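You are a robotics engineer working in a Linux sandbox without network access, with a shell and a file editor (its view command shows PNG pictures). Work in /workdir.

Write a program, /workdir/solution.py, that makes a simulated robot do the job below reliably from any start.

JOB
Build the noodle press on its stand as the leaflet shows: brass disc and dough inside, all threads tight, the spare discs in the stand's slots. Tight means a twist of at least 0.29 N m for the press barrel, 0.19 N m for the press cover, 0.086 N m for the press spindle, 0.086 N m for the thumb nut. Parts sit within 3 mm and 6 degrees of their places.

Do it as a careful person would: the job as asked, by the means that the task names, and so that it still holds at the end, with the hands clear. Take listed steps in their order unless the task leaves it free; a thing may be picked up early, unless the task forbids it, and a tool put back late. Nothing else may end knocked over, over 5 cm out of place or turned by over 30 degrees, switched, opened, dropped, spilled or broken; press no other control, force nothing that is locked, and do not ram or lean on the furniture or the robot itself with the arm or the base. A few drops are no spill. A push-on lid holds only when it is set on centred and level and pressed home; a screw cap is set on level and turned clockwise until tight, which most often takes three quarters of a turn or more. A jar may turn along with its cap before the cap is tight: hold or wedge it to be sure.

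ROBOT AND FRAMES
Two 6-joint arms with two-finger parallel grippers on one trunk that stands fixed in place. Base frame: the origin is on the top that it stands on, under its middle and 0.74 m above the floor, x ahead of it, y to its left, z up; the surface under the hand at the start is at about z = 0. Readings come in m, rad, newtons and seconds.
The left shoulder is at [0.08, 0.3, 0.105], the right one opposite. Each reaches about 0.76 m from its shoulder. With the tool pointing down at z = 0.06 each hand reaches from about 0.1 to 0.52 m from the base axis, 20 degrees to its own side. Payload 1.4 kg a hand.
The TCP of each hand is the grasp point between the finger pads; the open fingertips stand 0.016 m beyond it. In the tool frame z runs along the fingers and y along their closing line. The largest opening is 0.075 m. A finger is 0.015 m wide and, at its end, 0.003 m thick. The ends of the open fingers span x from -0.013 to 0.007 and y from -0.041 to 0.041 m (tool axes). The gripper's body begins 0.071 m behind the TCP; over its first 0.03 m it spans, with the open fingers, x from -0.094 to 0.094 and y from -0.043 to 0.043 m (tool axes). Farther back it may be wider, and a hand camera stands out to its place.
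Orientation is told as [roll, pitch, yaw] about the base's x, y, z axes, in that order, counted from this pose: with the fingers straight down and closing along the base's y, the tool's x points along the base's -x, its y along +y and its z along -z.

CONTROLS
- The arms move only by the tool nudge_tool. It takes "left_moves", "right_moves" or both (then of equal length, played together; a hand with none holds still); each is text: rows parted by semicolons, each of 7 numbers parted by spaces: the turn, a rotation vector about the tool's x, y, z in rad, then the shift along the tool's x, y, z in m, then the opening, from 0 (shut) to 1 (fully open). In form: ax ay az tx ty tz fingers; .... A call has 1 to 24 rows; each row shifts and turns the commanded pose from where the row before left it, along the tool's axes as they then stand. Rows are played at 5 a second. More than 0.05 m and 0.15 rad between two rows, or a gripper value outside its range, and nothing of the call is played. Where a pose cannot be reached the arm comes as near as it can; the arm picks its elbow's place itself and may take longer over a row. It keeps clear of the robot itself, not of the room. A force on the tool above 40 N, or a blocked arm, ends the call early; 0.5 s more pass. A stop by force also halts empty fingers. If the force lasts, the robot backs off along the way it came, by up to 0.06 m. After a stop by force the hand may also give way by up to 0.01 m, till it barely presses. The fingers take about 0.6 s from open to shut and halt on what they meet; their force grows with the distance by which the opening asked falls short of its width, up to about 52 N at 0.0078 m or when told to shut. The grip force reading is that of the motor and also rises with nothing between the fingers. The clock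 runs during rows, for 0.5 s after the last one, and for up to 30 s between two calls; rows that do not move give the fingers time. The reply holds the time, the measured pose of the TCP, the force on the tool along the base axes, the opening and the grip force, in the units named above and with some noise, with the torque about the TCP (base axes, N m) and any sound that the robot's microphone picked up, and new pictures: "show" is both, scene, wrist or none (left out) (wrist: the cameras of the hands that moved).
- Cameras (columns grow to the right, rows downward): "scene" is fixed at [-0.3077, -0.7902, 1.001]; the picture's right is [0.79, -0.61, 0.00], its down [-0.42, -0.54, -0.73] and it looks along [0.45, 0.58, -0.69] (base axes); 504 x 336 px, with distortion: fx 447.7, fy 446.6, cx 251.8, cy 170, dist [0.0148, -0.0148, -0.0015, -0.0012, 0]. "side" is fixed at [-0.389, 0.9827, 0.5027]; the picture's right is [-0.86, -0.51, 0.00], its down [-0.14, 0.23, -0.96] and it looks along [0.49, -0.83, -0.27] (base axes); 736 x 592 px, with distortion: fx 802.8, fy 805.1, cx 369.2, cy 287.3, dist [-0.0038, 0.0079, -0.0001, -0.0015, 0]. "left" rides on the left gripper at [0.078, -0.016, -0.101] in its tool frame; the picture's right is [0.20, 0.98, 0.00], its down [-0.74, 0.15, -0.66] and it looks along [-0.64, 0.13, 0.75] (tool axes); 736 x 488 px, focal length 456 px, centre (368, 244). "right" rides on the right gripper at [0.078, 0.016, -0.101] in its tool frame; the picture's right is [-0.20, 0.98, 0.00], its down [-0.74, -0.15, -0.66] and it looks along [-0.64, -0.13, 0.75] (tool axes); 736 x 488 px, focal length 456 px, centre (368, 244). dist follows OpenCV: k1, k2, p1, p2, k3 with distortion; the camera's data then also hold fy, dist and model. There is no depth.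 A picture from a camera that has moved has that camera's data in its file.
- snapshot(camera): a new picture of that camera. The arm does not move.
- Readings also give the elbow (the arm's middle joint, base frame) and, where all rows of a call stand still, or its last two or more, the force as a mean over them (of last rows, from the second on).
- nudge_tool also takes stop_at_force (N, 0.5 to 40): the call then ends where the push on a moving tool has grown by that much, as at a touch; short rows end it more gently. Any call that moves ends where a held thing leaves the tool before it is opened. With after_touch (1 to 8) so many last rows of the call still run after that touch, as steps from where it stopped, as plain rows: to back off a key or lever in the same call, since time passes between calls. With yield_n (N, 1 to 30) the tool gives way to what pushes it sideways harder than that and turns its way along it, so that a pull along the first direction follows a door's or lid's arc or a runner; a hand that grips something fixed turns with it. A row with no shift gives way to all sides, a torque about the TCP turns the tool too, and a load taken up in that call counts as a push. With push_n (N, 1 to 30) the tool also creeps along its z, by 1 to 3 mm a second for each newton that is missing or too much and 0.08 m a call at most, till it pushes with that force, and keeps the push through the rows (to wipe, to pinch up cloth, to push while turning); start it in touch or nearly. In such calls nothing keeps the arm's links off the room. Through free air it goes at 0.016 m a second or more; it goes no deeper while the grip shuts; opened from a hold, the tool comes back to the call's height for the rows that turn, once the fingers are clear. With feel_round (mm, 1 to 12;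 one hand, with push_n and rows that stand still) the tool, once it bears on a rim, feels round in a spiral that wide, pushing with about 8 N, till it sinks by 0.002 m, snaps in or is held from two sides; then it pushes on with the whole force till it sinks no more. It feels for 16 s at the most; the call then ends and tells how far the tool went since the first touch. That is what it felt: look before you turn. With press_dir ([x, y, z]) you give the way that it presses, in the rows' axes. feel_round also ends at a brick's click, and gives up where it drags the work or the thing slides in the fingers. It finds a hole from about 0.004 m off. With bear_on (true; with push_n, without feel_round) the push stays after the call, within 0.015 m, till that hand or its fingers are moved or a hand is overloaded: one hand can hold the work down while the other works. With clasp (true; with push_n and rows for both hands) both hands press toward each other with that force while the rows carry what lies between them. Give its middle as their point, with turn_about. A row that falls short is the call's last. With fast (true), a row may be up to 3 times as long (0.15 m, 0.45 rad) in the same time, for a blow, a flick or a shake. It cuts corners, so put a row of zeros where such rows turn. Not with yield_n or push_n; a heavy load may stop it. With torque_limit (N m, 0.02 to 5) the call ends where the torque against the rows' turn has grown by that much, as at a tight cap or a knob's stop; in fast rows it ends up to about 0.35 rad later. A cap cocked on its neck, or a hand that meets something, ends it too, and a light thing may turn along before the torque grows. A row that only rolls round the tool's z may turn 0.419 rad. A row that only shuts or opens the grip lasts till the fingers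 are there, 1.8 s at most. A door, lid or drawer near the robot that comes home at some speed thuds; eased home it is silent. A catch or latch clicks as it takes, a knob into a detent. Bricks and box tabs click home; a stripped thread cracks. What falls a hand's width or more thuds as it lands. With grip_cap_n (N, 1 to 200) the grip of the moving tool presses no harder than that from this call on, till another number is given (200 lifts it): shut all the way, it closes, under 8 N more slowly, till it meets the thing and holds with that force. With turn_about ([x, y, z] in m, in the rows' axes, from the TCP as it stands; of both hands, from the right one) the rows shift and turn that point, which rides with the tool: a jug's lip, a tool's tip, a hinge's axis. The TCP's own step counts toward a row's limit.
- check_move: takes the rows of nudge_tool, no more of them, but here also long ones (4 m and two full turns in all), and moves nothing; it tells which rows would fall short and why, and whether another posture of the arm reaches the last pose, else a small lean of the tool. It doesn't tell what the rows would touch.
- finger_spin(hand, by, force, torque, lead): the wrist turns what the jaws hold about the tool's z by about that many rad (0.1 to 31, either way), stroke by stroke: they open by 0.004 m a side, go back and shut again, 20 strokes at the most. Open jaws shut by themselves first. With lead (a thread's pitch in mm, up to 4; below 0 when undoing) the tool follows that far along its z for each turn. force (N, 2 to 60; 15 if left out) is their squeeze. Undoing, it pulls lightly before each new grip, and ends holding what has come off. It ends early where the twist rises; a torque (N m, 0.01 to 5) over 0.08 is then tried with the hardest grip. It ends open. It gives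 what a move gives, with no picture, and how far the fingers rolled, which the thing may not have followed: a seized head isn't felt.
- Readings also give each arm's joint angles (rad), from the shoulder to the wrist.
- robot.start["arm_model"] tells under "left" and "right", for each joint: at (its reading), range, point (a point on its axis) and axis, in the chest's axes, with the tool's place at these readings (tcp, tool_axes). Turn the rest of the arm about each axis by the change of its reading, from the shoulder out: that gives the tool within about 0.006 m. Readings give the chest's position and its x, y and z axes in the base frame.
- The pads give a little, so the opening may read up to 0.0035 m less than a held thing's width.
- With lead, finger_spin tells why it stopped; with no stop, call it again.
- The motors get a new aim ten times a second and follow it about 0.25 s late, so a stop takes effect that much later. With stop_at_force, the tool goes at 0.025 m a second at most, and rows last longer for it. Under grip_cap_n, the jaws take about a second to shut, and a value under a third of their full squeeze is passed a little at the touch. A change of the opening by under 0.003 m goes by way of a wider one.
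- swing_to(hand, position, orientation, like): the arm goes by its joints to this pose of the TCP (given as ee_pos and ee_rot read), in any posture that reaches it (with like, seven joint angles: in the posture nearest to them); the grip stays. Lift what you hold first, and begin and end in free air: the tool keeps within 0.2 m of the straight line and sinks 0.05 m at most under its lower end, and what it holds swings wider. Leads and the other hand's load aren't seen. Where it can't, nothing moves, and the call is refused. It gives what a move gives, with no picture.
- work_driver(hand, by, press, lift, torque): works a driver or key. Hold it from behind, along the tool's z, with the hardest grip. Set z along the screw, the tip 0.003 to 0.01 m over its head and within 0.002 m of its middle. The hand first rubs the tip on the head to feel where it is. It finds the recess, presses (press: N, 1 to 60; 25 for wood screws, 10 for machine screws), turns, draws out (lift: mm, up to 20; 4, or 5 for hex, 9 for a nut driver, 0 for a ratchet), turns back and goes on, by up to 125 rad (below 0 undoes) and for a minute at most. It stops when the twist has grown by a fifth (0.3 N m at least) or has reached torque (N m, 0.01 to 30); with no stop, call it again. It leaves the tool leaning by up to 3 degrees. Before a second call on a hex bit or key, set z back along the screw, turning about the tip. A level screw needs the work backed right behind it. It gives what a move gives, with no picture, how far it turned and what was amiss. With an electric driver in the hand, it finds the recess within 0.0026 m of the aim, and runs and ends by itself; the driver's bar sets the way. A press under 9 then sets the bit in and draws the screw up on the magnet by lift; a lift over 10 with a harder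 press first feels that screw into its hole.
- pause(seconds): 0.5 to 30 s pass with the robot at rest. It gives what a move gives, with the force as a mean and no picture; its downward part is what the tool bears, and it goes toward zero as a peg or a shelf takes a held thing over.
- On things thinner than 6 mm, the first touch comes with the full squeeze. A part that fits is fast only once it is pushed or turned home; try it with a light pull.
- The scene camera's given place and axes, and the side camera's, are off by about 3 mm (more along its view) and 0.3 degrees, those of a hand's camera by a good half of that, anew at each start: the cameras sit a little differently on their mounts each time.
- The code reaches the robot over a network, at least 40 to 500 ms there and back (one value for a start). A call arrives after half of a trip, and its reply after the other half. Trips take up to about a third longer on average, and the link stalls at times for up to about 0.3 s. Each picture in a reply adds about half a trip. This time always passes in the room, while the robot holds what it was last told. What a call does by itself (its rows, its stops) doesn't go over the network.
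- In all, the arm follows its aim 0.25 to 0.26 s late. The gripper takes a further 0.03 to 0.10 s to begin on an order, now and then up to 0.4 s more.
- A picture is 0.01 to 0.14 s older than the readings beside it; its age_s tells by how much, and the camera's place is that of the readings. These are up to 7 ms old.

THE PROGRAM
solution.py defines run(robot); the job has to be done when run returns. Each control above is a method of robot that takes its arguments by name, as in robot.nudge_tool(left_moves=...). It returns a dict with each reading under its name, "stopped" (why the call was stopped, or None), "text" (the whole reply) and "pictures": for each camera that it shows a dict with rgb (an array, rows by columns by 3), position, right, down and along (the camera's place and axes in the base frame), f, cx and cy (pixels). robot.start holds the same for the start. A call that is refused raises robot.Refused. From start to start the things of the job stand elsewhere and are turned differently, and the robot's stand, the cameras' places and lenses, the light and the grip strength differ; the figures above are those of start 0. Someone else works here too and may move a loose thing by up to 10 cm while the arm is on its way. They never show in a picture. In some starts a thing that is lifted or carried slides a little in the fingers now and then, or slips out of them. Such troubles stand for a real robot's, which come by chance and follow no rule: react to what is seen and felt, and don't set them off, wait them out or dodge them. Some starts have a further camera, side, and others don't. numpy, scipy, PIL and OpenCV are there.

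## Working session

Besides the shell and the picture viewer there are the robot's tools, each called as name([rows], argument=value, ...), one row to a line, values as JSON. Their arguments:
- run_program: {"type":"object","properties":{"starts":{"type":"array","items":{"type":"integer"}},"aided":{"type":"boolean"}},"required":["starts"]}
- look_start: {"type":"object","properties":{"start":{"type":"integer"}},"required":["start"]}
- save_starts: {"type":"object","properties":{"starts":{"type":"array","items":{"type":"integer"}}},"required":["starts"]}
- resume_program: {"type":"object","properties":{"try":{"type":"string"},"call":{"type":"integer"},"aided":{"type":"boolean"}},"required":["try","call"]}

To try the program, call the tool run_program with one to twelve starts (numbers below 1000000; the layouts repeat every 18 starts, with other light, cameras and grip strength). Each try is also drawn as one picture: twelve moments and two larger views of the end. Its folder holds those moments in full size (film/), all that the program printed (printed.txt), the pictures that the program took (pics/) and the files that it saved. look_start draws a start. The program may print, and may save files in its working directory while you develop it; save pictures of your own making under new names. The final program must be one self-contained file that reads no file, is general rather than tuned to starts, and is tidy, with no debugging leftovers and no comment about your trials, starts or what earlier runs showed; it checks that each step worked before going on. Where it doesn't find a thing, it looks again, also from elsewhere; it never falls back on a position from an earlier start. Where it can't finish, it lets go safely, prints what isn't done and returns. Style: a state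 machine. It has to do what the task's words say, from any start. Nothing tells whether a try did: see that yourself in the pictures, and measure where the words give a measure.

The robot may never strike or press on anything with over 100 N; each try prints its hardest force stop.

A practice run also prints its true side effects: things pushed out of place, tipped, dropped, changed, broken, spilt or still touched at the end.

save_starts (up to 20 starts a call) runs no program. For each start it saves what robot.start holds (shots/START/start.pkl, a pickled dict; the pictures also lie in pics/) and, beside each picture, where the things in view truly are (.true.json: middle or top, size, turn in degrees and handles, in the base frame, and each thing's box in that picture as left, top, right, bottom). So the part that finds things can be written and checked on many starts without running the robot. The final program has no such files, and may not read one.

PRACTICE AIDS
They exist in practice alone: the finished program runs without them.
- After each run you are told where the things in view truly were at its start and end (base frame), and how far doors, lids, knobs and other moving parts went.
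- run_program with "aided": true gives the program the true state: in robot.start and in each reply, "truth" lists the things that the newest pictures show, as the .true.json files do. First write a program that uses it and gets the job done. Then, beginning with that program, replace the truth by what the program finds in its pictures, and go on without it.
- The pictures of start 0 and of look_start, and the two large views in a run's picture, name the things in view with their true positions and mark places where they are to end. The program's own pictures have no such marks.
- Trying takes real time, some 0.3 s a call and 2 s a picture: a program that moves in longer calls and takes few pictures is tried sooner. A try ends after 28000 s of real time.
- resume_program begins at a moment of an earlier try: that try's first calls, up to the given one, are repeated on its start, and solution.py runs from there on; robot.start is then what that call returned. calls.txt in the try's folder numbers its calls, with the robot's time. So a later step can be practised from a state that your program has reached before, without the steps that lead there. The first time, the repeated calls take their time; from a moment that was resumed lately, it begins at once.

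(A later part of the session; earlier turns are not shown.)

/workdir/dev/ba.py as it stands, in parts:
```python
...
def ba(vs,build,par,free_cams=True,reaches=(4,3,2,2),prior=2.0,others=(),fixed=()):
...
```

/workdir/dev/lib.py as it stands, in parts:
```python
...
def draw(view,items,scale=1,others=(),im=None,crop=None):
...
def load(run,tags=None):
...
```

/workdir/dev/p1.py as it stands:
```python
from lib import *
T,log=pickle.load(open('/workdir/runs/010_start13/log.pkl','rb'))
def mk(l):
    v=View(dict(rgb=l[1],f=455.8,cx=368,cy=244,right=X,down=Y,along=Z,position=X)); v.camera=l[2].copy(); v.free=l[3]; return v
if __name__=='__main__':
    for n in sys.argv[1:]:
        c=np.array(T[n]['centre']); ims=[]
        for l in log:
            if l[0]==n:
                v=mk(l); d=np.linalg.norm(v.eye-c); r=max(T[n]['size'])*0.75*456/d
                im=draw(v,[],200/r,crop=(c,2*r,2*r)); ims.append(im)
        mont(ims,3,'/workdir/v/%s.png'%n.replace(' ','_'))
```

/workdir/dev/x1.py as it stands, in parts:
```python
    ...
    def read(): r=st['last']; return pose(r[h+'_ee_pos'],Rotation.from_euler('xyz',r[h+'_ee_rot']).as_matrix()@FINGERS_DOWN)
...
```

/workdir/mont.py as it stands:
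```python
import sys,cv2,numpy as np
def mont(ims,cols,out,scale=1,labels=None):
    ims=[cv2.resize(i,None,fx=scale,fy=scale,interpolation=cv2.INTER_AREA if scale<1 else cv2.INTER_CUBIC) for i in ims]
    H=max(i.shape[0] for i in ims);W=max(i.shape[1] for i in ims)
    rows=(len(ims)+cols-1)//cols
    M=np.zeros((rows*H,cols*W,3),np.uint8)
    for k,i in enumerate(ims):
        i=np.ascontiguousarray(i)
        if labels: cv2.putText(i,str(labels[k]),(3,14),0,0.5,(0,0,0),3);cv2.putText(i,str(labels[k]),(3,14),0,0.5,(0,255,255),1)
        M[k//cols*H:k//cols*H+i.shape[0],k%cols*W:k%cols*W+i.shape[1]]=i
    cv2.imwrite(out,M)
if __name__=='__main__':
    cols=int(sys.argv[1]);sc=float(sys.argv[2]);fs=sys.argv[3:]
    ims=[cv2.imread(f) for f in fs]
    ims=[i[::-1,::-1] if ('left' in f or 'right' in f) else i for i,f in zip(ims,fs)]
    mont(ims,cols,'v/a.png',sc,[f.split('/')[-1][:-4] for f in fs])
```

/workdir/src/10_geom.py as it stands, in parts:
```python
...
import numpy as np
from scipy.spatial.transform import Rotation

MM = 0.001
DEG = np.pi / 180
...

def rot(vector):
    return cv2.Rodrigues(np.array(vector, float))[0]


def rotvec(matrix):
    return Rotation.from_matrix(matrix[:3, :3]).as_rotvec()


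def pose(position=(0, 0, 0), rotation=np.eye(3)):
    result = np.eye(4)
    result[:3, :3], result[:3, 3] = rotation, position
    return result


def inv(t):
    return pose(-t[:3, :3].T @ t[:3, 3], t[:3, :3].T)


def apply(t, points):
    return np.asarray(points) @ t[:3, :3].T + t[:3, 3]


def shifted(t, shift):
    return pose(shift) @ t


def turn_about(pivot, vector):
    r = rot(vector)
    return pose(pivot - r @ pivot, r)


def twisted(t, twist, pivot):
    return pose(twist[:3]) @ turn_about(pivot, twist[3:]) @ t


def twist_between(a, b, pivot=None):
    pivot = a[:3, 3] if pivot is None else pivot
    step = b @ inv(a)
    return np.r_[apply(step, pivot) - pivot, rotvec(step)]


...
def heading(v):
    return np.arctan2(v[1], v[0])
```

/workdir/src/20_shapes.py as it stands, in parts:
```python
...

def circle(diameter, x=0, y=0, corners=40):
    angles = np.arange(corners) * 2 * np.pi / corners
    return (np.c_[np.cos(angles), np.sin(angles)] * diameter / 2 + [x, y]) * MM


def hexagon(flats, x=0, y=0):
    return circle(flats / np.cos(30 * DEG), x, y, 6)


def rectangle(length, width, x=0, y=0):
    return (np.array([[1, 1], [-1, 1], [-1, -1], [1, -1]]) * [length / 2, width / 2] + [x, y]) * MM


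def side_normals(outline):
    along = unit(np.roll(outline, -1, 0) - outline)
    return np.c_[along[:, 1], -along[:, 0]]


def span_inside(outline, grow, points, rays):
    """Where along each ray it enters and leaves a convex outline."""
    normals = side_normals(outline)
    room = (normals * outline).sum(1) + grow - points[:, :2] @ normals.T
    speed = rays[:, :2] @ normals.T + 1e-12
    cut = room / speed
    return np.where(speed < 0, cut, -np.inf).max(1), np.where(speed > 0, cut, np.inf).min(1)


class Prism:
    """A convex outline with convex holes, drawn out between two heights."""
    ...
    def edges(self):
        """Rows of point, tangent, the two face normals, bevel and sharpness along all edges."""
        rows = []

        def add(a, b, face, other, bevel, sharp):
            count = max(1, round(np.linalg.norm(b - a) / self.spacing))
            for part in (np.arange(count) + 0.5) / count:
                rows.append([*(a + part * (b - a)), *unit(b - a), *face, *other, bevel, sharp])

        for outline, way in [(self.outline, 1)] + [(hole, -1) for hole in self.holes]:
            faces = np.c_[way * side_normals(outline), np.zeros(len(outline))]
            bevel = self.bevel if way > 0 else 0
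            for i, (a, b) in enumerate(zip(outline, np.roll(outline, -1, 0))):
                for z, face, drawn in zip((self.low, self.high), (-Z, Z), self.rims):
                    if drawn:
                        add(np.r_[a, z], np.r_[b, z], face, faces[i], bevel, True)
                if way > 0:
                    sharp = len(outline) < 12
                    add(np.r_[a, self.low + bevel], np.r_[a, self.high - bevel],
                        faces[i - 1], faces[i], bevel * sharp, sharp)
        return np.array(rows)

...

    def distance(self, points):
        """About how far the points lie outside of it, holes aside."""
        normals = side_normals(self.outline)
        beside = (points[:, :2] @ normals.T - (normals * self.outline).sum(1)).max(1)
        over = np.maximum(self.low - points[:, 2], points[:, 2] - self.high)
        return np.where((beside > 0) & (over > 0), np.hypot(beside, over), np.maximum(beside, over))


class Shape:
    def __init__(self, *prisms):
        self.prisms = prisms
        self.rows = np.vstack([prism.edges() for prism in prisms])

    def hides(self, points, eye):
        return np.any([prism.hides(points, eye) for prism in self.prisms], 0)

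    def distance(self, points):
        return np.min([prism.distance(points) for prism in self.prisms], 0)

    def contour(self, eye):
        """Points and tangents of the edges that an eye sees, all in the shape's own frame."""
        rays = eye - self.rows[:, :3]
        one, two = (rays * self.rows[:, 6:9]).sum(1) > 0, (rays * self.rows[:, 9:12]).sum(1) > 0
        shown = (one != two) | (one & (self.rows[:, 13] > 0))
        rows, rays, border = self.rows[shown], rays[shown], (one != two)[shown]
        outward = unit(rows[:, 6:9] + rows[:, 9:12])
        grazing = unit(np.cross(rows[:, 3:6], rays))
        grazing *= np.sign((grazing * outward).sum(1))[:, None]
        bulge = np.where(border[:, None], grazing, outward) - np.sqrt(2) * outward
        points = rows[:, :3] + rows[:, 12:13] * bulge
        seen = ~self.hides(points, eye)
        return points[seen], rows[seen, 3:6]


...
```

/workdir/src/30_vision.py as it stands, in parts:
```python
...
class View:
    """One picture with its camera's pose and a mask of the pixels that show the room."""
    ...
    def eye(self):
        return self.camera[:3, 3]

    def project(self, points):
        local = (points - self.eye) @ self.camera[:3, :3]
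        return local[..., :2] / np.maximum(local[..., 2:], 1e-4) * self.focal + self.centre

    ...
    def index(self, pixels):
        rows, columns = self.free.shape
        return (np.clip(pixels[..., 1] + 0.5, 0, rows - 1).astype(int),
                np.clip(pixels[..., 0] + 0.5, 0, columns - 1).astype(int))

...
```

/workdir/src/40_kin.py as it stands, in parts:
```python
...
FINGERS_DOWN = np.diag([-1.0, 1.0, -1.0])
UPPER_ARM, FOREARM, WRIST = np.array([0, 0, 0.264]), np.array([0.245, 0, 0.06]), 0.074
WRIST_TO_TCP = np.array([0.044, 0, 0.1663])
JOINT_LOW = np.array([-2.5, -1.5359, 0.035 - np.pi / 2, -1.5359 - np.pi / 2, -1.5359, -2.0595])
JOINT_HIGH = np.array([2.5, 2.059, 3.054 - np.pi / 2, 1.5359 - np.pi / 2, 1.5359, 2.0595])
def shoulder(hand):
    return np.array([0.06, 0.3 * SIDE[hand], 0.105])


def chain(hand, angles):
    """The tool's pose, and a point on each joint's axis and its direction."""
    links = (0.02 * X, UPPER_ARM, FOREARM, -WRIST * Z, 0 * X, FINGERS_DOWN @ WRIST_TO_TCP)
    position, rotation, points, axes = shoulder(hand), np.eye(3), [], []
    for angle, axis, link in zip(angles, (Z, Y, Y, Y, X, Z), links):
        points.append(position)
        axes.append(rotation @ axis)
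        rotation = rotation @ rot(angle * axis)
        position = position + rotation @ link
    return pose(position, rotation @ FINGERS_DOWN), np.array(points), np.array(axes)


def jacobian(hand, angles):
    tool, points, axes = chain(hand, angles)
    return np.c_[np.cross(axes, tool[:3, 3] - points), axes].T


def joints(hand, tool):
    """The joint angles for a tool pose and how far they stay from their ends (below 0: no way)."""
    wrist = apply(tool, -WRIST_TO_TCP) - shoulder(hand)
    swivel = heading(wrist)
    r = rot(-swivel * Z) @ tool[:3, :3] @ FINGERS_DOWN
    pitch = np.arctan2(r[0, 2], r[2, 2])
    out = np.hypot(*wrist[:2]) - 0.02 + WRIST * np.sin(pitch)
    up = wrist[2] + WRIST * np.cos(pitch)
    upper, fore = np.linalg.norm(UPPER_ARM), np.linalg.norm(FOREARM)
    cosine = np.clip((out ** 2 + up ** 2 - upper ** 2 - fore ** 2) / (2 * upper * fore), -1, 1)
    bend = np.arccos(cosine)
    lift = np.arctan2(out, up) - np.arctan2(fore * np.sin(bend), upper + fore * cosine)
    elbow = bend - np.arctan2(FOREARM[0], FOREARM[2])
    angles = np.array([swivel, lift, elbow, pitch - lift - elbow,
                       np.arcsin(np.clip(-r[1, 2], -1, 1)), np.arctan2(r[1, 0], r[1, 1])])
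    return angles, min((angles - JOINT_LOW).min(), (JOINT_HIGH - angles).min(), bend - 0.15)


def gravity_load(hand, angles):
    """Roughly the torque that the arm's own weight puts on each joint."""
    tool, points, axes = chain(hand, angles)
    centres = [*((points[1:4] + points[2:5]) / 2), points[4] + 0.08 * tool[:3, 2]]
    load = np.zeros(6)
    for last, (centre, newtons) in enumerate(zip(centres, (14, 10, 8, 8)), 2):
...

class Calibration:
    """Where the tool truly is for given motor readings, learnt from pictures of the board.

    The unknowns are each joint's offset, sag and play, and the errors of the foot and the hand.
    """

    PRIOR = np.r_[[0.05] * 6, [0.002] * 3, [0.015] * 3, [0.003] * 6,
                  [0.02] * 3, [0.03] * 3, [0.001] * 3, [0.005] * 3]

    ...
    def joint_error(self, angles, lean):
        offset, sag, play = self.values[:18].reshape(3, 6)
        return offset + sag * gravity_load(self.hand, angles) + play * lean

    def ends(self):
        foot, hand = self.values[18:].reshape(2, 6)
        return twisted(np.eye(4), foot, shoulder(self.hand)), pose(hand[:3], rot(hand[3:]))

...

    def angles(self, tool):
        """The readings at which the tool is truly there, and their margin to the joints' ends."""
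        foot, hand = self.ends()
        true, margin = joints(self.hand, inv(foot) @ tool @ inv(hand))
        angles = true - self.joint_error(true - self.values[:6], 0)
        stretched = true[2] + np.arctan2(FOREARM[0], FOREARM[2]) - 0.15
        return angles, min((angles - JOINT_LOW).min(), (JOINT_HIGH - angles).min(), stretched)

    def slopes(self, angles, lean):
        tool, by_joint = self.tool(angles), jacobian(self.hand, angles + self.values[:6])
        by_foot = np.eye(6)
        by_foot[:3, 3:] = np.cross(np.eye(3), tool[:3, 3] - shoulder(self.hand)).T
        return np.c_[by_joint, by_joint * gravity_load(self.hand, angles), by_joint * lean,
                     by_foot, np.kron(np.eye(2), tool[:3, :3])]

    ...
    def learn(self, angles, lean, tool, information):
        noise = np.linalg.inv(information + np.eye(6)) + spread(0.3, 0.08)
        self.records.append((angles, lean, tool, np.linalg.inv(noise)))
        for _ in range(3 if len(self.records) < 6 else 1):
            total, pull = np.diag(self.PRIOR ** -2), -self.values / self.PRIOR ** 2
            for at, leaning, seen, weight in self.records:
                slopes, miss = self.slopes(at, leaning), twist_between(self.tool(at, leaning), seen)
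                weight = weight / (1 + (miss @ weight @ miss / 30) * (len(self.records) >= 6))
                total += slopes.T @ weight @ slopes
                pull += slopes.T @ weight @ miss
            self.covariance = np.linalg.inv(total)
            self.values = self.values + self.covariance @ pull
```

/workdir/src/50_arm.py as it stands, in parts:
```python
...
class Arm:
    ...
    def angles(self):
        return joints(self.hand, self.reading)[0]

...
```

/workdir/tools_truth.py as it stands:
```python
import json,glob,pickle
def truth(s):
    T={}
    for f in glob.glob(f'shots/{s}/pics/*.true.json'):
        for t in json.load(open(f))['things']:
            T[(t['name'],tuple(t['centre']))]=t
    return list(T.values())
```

View /workdir/v/a.png

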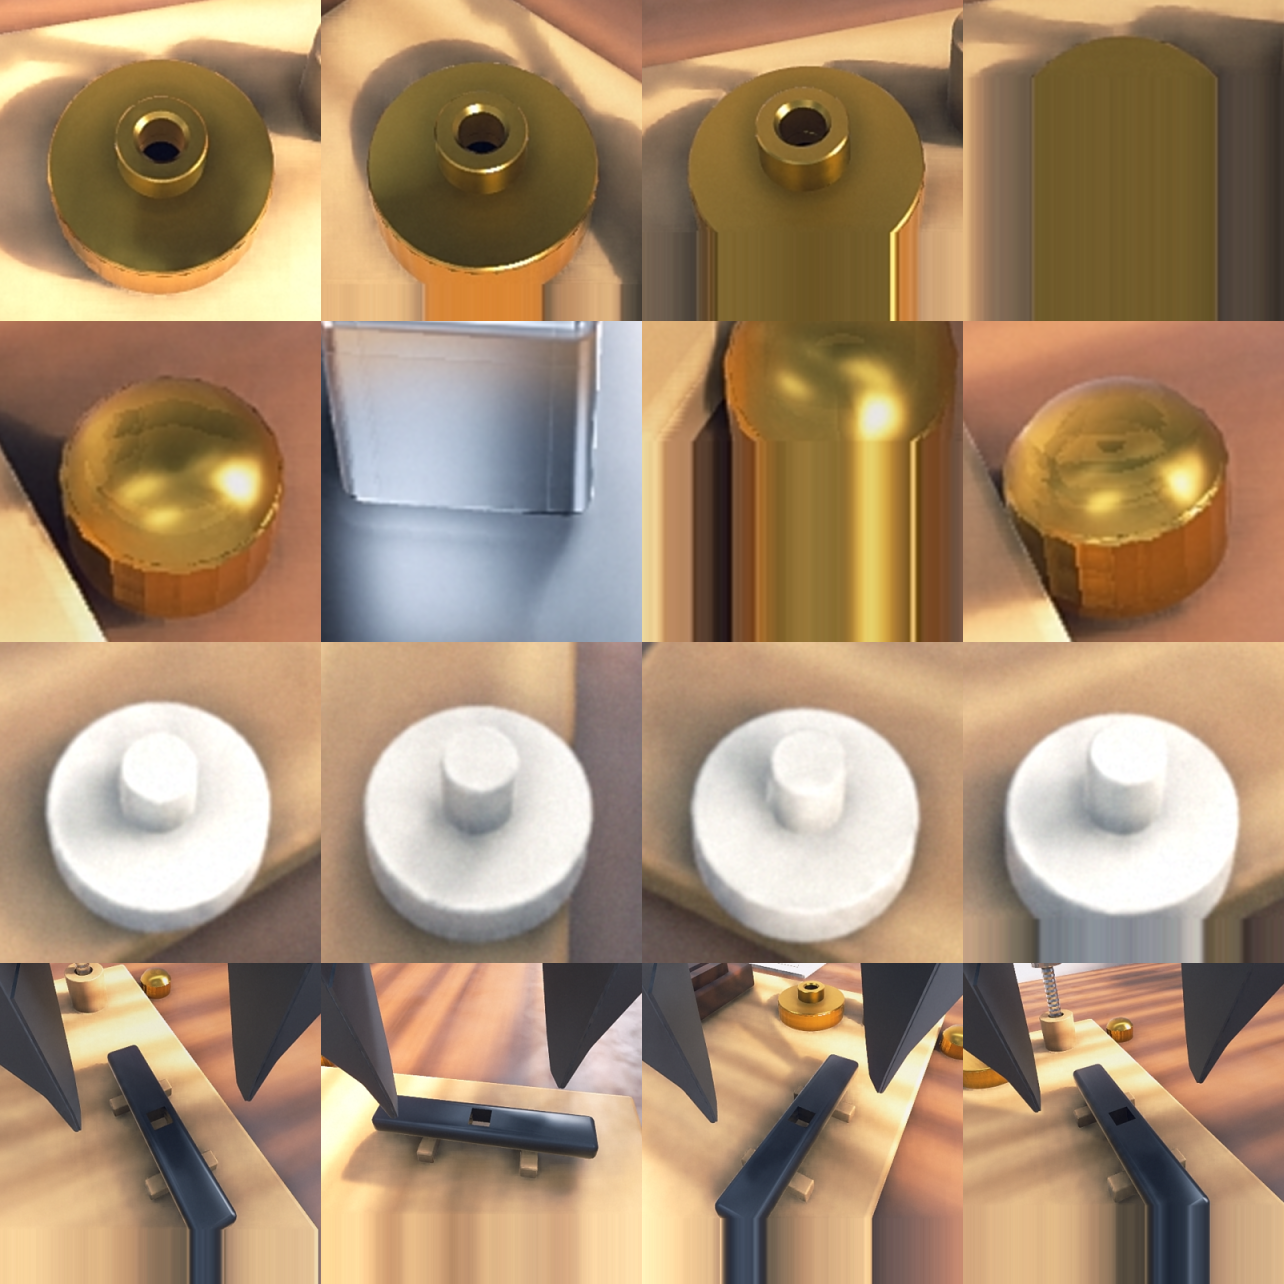

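```bash
cd /workdir/dev && cat > p2.py <<'E'
from p1 import *
from ba import ba
def views(n,idx): 
    L=[l for l in log if l[0]==n]; return [mk(L[i]) for i in idx]
def P(p,yaw=0): return pose(np.array([p['x'],p['y'],p['z']])*MM,rot(p.get('yaw',yaw)*DEG*Z))
def base(n): c=T[n]['centre']; return dict(x=c[0]*1e3,y=c[1]*1e3,z=T[n]['foot_top_z'][0]*1e3)
jobs={
 'six-sided ring':([1,2,3,4],dict(yaw=-41+30,af=56,h=16,bore=48,ledge=3,hole=38),lambda p:(Shape(Prism(hexagon(p['af']),0,p['h'],[circle(p['bore'])]),Prism(circle(p['bore']+3),0,p['ledge'],[circle(p['hole'])])),P(p))),
 'press cover':([1,2,3],dict(d=56,h=16,bd=20,H=26,hole=12),lambda p:(Shape(Prism(circle(p['d']),0,p['h'],bevel=.6),Prism(circle(p['bd']),p['h'],p['H'],[circle(p['hole'])],bevel=.5)),P(p))),
 'piston':([1,2,3,4],dict(d=39,h=10,bd=12,H=24),lambda p:(Shape(Prism(circle(p['d']),0,p['h']),Prism(circle(p['bd']),p['h'],p['H'])),P(p))),
 'press spindle':([0,1,2,3],dict(yaw=0,rod=10,c0=72,c1=84,d=24,sq=8,s1=93,st=6,H=103),lambda p:(Shape(Prism(circle(p['rod']),30,p['c0'],rims=(0,0)),Prism(circle(p['d']),p['c0'],p['c1']),Prism(rectangle(p['sq'],p['sq']),p['c1'],p['s1'],spacing=1),Prism(circle(p['st']),p['s1'],p['H'],bevel=1,spacing=1)),P(p))),
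 'cross handle':([1,2,3,4],dict(yaw=0,l=110,w=20,h=10,bev=2,hole=9.5),lambda p:(Shape(Prism(rectangle(p['l'],p['w']),0,p['h'],[rectangle(p['hole'],p['hole'])],bevel=p['bev'])),P(p))),
 'thumb nut':([1,4],dict(d=26,h=12,H=19,dd=22),lambda p:(Shape(Prism(circle(p['d']),0,p['h'],bevel=.5)),P(p))),
 'dough roll':([1,2,3,4],dict(d=38,h=56,bev=5),lambda p:(Shape(Prism(circle(p['d']),0,p['h'],bevel=p['bev'])),P(p))),
 'brass disc':([1,2,3,4],dict(d=46,h=2),lambda p:(Shape(Prism(circle(p['d']),0,p['h'])),P(p))),
}
ims=[]
for n,(idx,par,build) in jobs.items():
    vs=views(n,idx); print(n,base(n))
    par=ba(vs,build,{**base(n),**par},False,(10,7,5,4,3),prior=2)
    par=ba(vs,build,par,True,(4,3,2,2),prior=2,fixed=('x','y','z','d','af','l'))
    for v in vs[:2]:
        c=np.array(T[n]['centre']);d=np.linalg.norm(v.eye-c); r=max(T[n]['size'])*0.7*456/d
        ims.append(draw(v,[build(par)],160/r,crop=(c,2*r,2*r)))
mont(ims,4,'/workdir/v/a.png')
E
python3 p2.py
```

```text
six-sided ring {'x': 335.0, 'y': 144.0, 'z': 12.0}
res 0.72 n 568 x=334.37 y=143.71 z=12.77(0.3) yaw=-11.44(0.2) af=55.60 h=15.58(0.3) bore=48.00 ledge=3.72(0.3) hole=37.86(0.2)
res 0.34 n 452 yaw=-10.97(0.3) h=15.19(0.3) bore=48.01(0.2) ledge=3.32(0.3) hole=37.85(0.2)
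press cover {'x': 413.0, 'y': -298.0, 'z': 12.0}
res 0.69 n 593 x=413.07 y=-298.08 z=11.49(0.4) d=56.04 h=16.66(0.4) bd=21.06 H=26.05(0.4) hole=12.07
res 0.27 n 516 h=15.98(0.4) bd=21.20 H=25.17(0.4) hole=11.77(0.2)
piston {'x': 227.0, 'y': 151.0, 'z': 12.0}
res 0.37 n 720 x=227.52 y=150.57 z=13.90(0.2) d=39.24 h=9.38(0.2) bd=12.51 H=22.11(0.2)
res 0.15 n 713 h=9.68(0.2) bd=12.52 H=22.11(0.2)
press spindle {'x': 425.0, 'y': -355.0, 'z': 12.0}
res 0.52 n 877 x=424.78 y=-355.22 z=11.08(0.9) yaw=-0.69(0.7) rod=9.77 c0=71.47(0.9) c1=82.97(0.9) d=24.38 sq=8.35 s1=93.25(0.9) st=6.12 H=103.38(0.9)
res 0.26 n 827 yaw=-1.77(0.8) rod=9.69 c0=71.28(0.8) c1=82.83(0.8) sq=8.42 s1=93.12(0.7) st=6.13 H=103.39(0.7)
cross handle {'x': 295.0, 'y': -355.0, 'z': 20.0}
res 0.44 n 663 x=295.09 y=-354.71 z=20.29 yaw=0.01 l=109.67(0.2) w=20.08(0.2) h=10.16(0.2) bev=3.76(0.3) hole=10.22
res 0.12 n 620 yaw=-0.12(0.2) w=20.25 h=10.18(0.2) bev=3.91(0.3) hole=10.20
thumb nut {'x': 433.0, 'y': -416.0, 'z': 0.0}
res 0.73 n 93 x=431.93(0.3) y=-415.28 z=2.16(0.4) d=25.36(0.2) h=11.99(0.3) H=19.00(2.0) dd=22.00(2.0)
res 0.52 n 83 h=11.74(0.3) H=19.00(2.0) dd=22.00(2.0)
dough roll {'x': 231.0, 'y': -30.0, 'z': 12.0}
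res 0.41 n 339 x=231.39 y=-30.04 z=12.10(0.4) d=38.02 h=56.19(0.7) bev=5.86(0.5)
res 0.16 n 336 h=56.50(0.7) bev=6.16(0.5)
brass disc {'x': 350.0, 'y': 65.0, 'z': 20.0}
res 0.58 n 458 x=350.17 y=64.97 z=21.36 d=46.44 h=1.30
res 0.14 n 434 h=1.82
```

View /workdir/v/a.png

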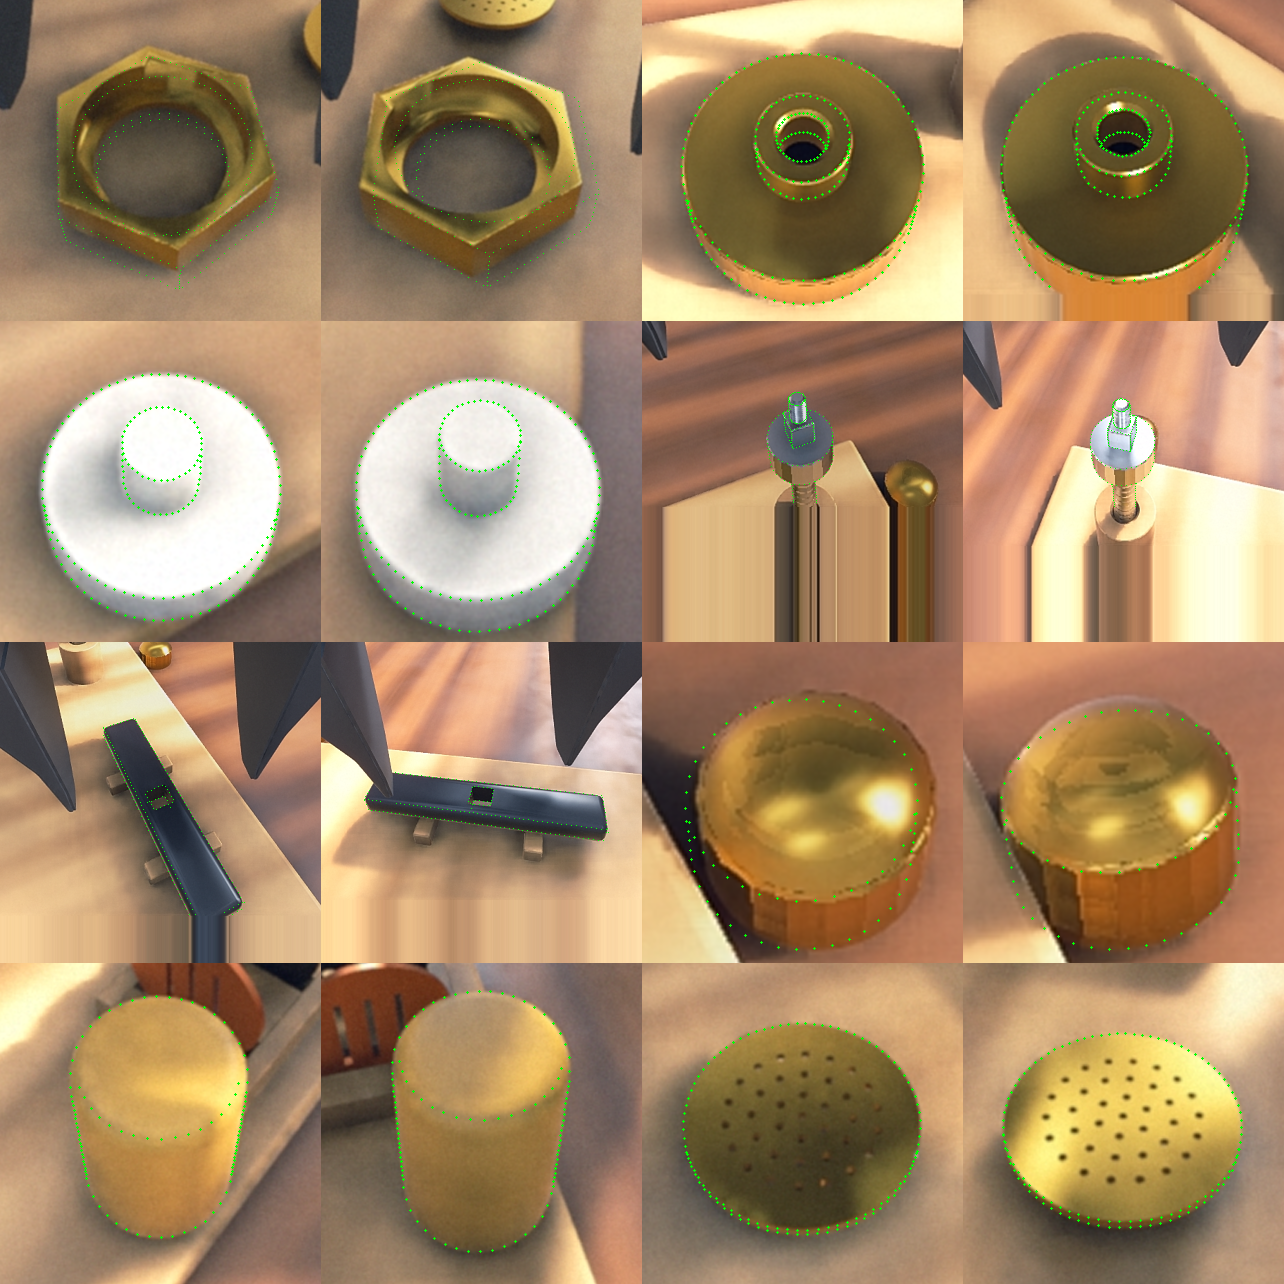

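```bash
cd /workdir/dev && cat > h1.py <<'E'
from lib import *
ims=[]
for s in range(18):
    st=pickle.load(open(f'/workdir/shots/{s}/start.pkl','rb'))
    if 'side' not in st['pictures']: continue
    v=View(st['pictures']['side']); print(s,v.eye,v.camera[:3,2])
    h='left' if v.eye[1]>0 else 'right'
    t=pose(st[h+'_ee_pos'],Rotation.from_euler('xyz',st[h+'_ee_rot']).as_matrix()@FINGERS_DOWN)
    q=joints(h,t)[0]; _,pts,_=chain(h,q)
    c=apply(t,[-0.01,0,-0.12]); r=0.17*v.focal[0]/np.linalg.norm(c-v.eye); sc=210/r
    im=cv2.resize(v.rgb[:,:,::-1].copy(),None,fx=sc,fy=sc,interpolation=cv2.INTER_CUBIC)
    for p in list(pts)+[t[:3,3],np.array(st['pictures'][h]['position'])]:
        u=(v.project(p)+.5)*sc; cv2.circle(im,(int(u[0]),int(u[1])),3,(0,255,0),-1)
    u=(v.project(c)+.5)*sc
    ims.append(cv2.getRectSubPix(im,(420,420),(float(u[0]),float(u[1]))))
mont(ims[:9],3,'/workdir/v/a.png')
E
python3 h1.py
```

```text
0 [-0.39  0.98  0.5 ] [ 0.49 -0.83 -0.27]
1 [-0.28 -0.64  0.44] [ 0.57  0.76 -0.3 ]
2 [-0.78 -1.16  0.7 ] [ 0.62  0.71 -0.33]
3 [-0.31 -0.71  0.42] [ 0.59  0.75 -0.31]
4 [-0.37 -0.66  0.47] [ 0.7   0.63 -0.33]
5 [0.29 0.97 0.48] [-0.11 -0.9  -0.41]
6 [-0.35 -0.56  0.56] [ 0.67  0.62 -0.41]
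7 [0.14 0.87 0.35] [ 0.07 -0.97 -0.25]
8 [ 0.18 -1.01  0.47] [ 0.09  0.9  -0.44]
9 [-0.08 -1.22  0.65] [ 0.25  0.87 -0.42]
10 [ 0.03 -1.21  0.62] [ 0.18  0.88 -0.43]
11 [-1.05  1.45  1.05] [ 0.6  -0.68 -0.41]
12 [ 0.28 -1.26  0.39] [-0.03  0.98 -0.22]
13 [ 0.14 -0.96  0.34] [ 0.16  0.95 -0.26]
14 [-0.72  1.28  0.66] [ 0.6  -0.74 -0.3 ]
15 [ 0.35 -0.91  0.4 ] [-0.21  0.9  -0.37]
16 [-0.28  0.66  0.39] [ 0.59 -0.76 -0.26]
17 [-0.28  0.55  0.43] [ 0.7  -0.66 -0.28]
```

View /workdir/v/a.png

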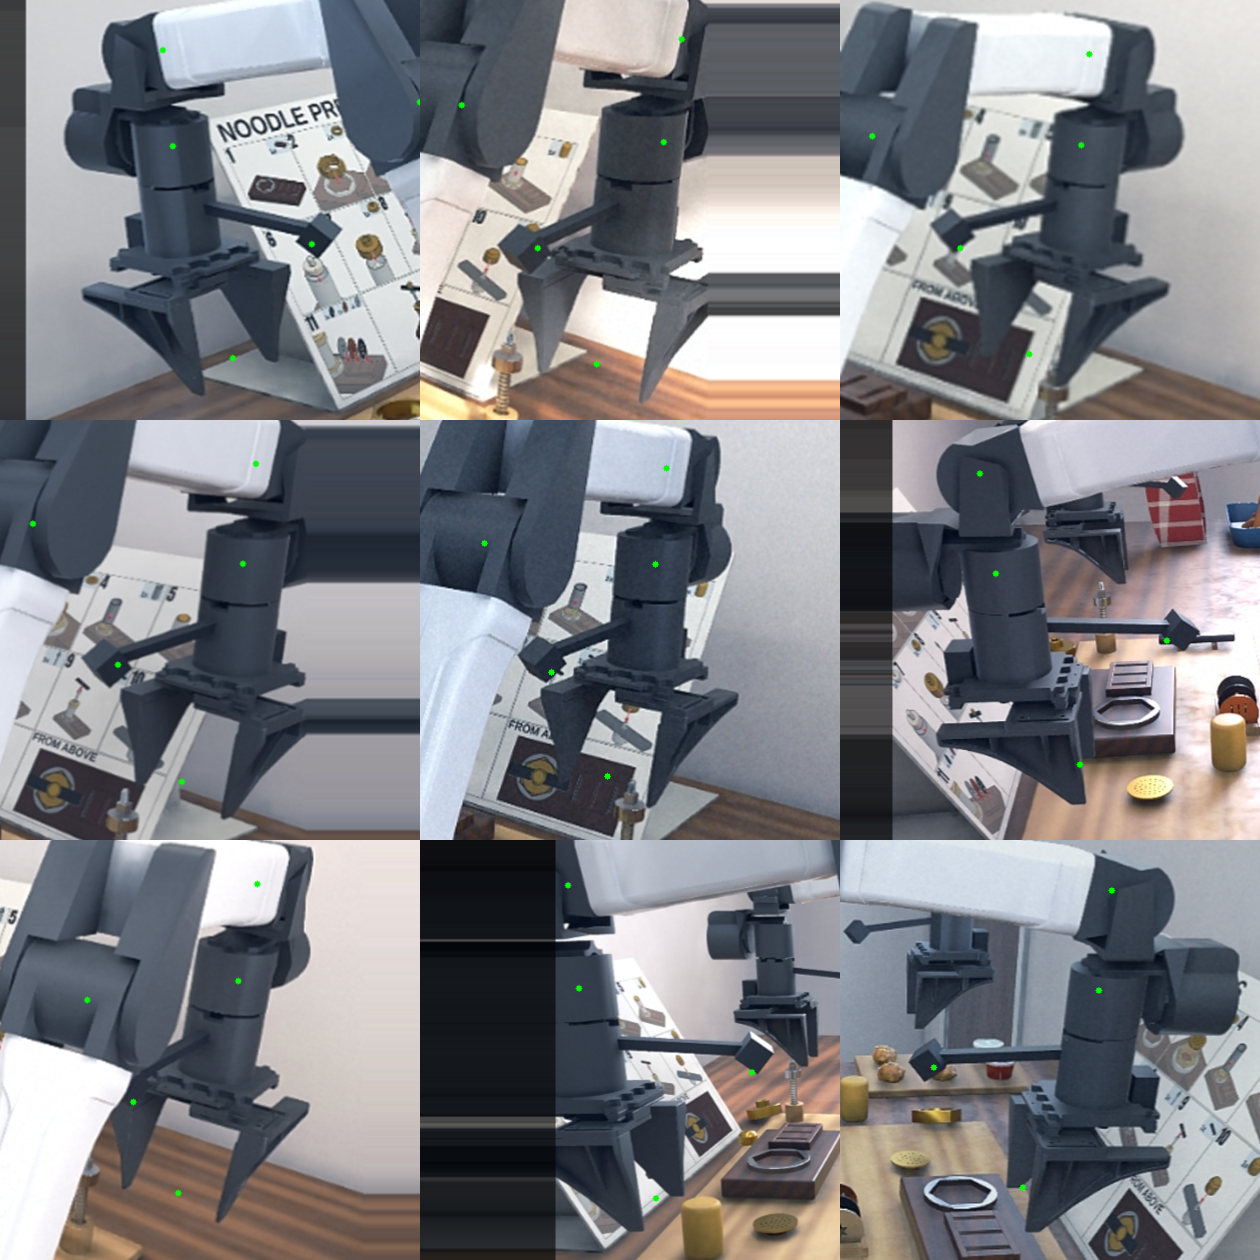

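```bash
cd /workdir && git init -q 2>/dev/null; printf 'runs\nshots\npics\nv\nstart0\n*.pkl\n__pycache__\n' > .gitignore; git add -A >/dev/null 2>&1; git commit -qm base 2>&1 | tail -1; cp -r src src_old
python3 - <<'E'
import re
p='src/10_geom.py'; s=open(p).read()
a=s.index('def rot(vector)'); b=s.index('def twist_between')
s=s[:a]+'''def rot(vector):
    vector = np.array(vector, float)
    return Rotation.from_rotvec(vector.reshape(-1, 3)).as_matrix().reshape(vector.shape + (3,))


def rotvec(matrix):
    return Rotation.from_matrix(matrix[:3, :3]).as_rotvec()


def about(axis, angle):
    return pose(rotation=rot(np.multiply.outer(angle, axis)))


def pose(position=(0, 0, 0), rotation=np.eye(3)):
    result = np.zeros(np.broadcast_shapes(np.shape(position)[:-1], rotation.shape[:-2]) + (4, 4))
    result[..., :3, :3], result[..., :3, 3], result[..., 3, 3] = rotation, position, 1
    return result


def apply(t, points):
    shift = t[..., None, :3, 3] if np.ndim(points) > 1 else t[..., :3, 3]
    return points @ t[..., :3, :3].swapaxes(-1, -2) + shift


def shifted(t, shift):
    return pose(shift) @ t


def turn_about(pivot, vector):
    r = rot(vector)
    return pose(pivot - r @ pivot, r)


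def twisted(t, twist, pivot):
    return pose(twist[..., :3]) @ turn_about(pivot, twist[..., 3:]) @ t


'''+s[b:]
s=s.replace('from scipy.spatial','from numpy.linalg import inv, norm\nfrom scipy.spatial').replace('np.linalg.norm','norm')
s=s.replace('return np.arctan2(v[1], v[0])','return np.arctan2(v[..., 1], v[..., 0])')
open(p,'w').write(s)

p='src/40_kin.py'; s=open(p).read()
a=s.index('def chain'); b=s.index('class Calibration')
s=s[:a]+'''def chain(hand, angles):
    """The tool's pose, and a point on each joint's axis and its direction."""
    links = (0.02 * X, UPPER_ARM, FOREARM, -WRIST * Z, 0 * X, FINGERS_DOWN @ WRIST_TO_TCP)
    frame, points, axes = pose(shoulder(hand)), [], []
    for angle, axis, link in zip(np.moveaxis(angles, -1, 0), (Z, Y, Y, Y, X, Z), links):
        frame = frame @ about(axis, angle)
        points.append(frame[..., :3, 3])
        axes.append(frame[..., :3, :3] @ axis)
        frame = frame @ pose(link)
    return frame @ pose(rotation=FINGERS_DOWN), np.array(points), np.array(axes)


def jacobian(hand, angles):
    tool, points, axes = chain(hand, angles)
    return np.c_[np.cross(axes, tool[:3, 3] - points), axes].T


def joints(hand, tool):
    """The joint angles for a tool pose; the elbow comes out straight where it is too far."""
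    wrist = apply(tool, -WRIST_TO_TCP) - shoulder(hand)
    swivel = heading(wrist)
    r = about(Z, -swivel) @ tool @ pose(rotation=FINGERS_DOWN)
    pitch = np.arctan2(r[..., 0, 2], r[..., 2, 2])
    out = norm(wrist[..., :2], axis=-1) - 0.02 + WRIST * np.sin(pitch)
    up = wrist[..., 2] + WRIST * np.cos(pitch)
    upper, fore = norm(UPPER_ARM), norm(FOREARM)
    cosine = np.clip((out ** 2 + up ** 2 - upper ** 2 - fore ** 2) / (2 * upper * fore), -1, 1)
    bend = np.arccos(cosine)
    lift = np.arctan2(out, up) - np.arctan2(fore * np.sin(bend), upper + fore * cosine)
    elbow = bend + STRAIGHT_ELBOW
    return np.stack([swivel, lift, elbow, pitch - lift - elbow,
                     np.arcsin(np.clip(-r[..., 1, 2], -1, 1)),
                     np.arctan2(r[..., 1, 0], r[..., 1, 1])], -1)


def gravity_load(hand, angles):
    """Roughly the torque that the arm's own weight puts on each joint."""
    tool, points, axes = chain(hand, angles)
    centres = [*((points[1:4] + points[2:5]) / 2), points[4] + 0.08 * tool[..., :3, 2]]
    load = np.zeros(points.shape[:-1])
    for last, (centre, newtons) in enumerate(zip(centres, (14, 10, 8, 8)), 2):
        load[:last] += (np.cross(centre - points[:last], -newtons * Z) * axes[:last]).sum(-1)
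    return np.moveaxis(load, 0, -1)


'''+s[b:]
s=s.replace('''JOINT_LOW =''','''STRAIGHT_ELBOW = -np.arctan2(FOREARM[0], FOREARM[2])
JOINT_LOW =''',1)
a=s.index('    def angles(self, tool)'); b=s.index('    def slopes')
s=s[:a]+'''    def angles(self, tool):
        """The readings at which the tool is truly there."""
        foot, hand = self.ends()
        true = joints(self.hand, inv(foot) @ tool @ inv(hand))
        return true - self.joint_error(true - self.values[:6], 0)

    def margin(self, angles):
        """How far these readings stay from the joints' ends; below 0 they are out of reach."""
        bend = angles[..., 2] - STRAIGHT_ELBOW + min(self.values[2], 0)
        return np.minimum(np.minimum(angles - JOINT_LOW, JOINT_HIGH - angles).min(-1), bend - 0.25)

'''+s[b:]
s=s.replace('np.linalg.inv','inv').replace('np.linalg.norm','norm')
open(p,'w').write(s)

p='src/20_shapes.py'; s=open(p).read()
a=s.index('    def distance(self, points):\n        """About'); b=s.index('class Shape')
s=s[:a]+'''    def distance(self, points):
        """About how far the points lie outside of it."""
        beside = distance_beside(self.outline, points)
        for hole in self.holes:
            beside = np.maximum(beside, -distance_beside(hole, points))
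        over = np.maximum(self.low - points[..., 2], points[..., 2] - self.high)
        return np.where((beside > 0) & (over > 0), np.hypot(beside, over), np.maximum(beside, over))


'''+s[b:]
s=s.replace('''def span_inside''','''def distance_beside(outline, points):
    if len(outline) >= ROUND:
        centre = outline.mean(0)
        return norm(points[..., :2] - centre, axis=-1) - norm(outline[0] - centre)
    normals = side_normals(outline)
    return (points[..., :2] @ normals.T - (normals * outline).sum(1)).max(-1)


def span_inside''')
s=s.replace('len(outline) < 12','len(outline) < ROUND').replace('def circle(','ROUND = 12  # an outline with so many corners stands for a circle\n\n\ndef circle(')
s=s.replace('np.linalg.inv','inv').replace('np.linalg.norm','norm')
open(p,'w').write(s)
for p in ('src/30_vision.py','src/50_arm.py'):
    s=open(p).read().replace('np.linalg.inv','inv').replace('np.linalg.norm','norm'); open(p,'w').write(s)
E
python3 - <<'E'
import tools_truth,numpy as np
names=['six-sided ring','press barrel','dough roll','piston','press cover','thumb nut','noodle press leaflet']
for s in range(18):
    T={t['name']:t for t in tools_truth.truth(s)}
    b=np.array(T['brass disc']['centre'][:2])-[.01,.165] if 'brass disc' in T else None
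    print(s,b,' '.join('%s(%d,%d%s)'%(n.split()[-1][:3],*(np.array(T[n]['centre'][:2])*100+.5)//1,' t%d'%T[n]['tilt'] if T[n]['tilt'] else '') for n in names if n in T))
E
```

```text
bash: line 60: git: command not found
0 [ 0.29 -0.1 ] rin(36,14) bar(23,25) rol(16,-3) pis(34,24) cov(15,-21 t19) nut(21,-31)
1 [0.34 0.05] rin(27,30) bar(29,38) rol(42,39) pis(15,20) cov(15,-7) nut(27,-4)
2 [ 0.34 -0.05] rin(18,20 t12) bar(25,30) rol(16,4 t90) pis(28,9) cov(16,-12) nut(39,-25)
3 [0.29 0.  ] rin(13,-10 t13) bar(37,19) rol(14,17) pis(26,32) cov(28,-34) nut(41,4)
4 [ 0.34 -0.05] rin(44,9) bar(49,21) rol(25,18) pis(36,29) cov(19,-23 t15) nut(45,-37)
5 [0.34 0.  ] rin(17,21) bar(32,38 t90) rol(27,11) pis(42,35) cov(50,-27) nut(16,0)
6 [0.34 0.05] rin(25,27) bar(50,41 t90) rol(15,16) pis(20,12 t41) cov(42,-30) nut(24,-16) lea(60,14)
7 [ 0.34 -0.05] rin(20,11 t21) bar(19,27) rol(41,18) pis(18,-9) cov(49,-35 t14) nut(47,-18)
8 [ 0.34 -0.15] rin(41,16 t18) bar(19,19 t90) rol(30,20) pis(16,-6) cov(33,-48) nut(51,-43)
9 [ 0.29 -0.1 ] rin(22,20) bar(32,23) rol(13,0) pis(39,6) cov(25,-29) nut(40,-43 t180)
10 [ 0.34 -0.15] rin(18,-24) bar(18,9) rol(16,-2) pis(29,17) cov(25,-1) nut(40,-34)
11 [ 0.34 -0.05] rin(16,0) bar(33,19) rol(19,14) pis(22,23) cov(16,-8) nut(24,-17)
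12 [0.29 0.  ] rin(18,13) bar(32,36 t90) rol(24,35) pis(37,35) cov(44,-32 t13) nut(14,-19)
13 [ 0.34 -0.1 ] rin(34,14) bar(16,8) rol(23,-3) pis(23,15) cov(41,-30) nut(43,-42)
14 [ 0.34 -0.05] rin(27,4) bar(28,32 t90) rol(28,13) pis(24,30) cov(45,-39) nut(18,-1)
15 [ 0.34 -0.15] rin(26,2) bar(23,10) rol(17,-6 t90) pis(36,19) cov(18,-36) nut(37,-36)
16 [ 0.34 -0.1 ] rin(25,-23) bar(43,12) rol(45,4) pis(17,13) cov(16,-9) nut(46,-29)
17 [ 0.34 -0.1 ] rin(27,0) bar(17,0) rol(52,15) pis(47,23) cov(33,-44) nut(25,-41 t35)
```

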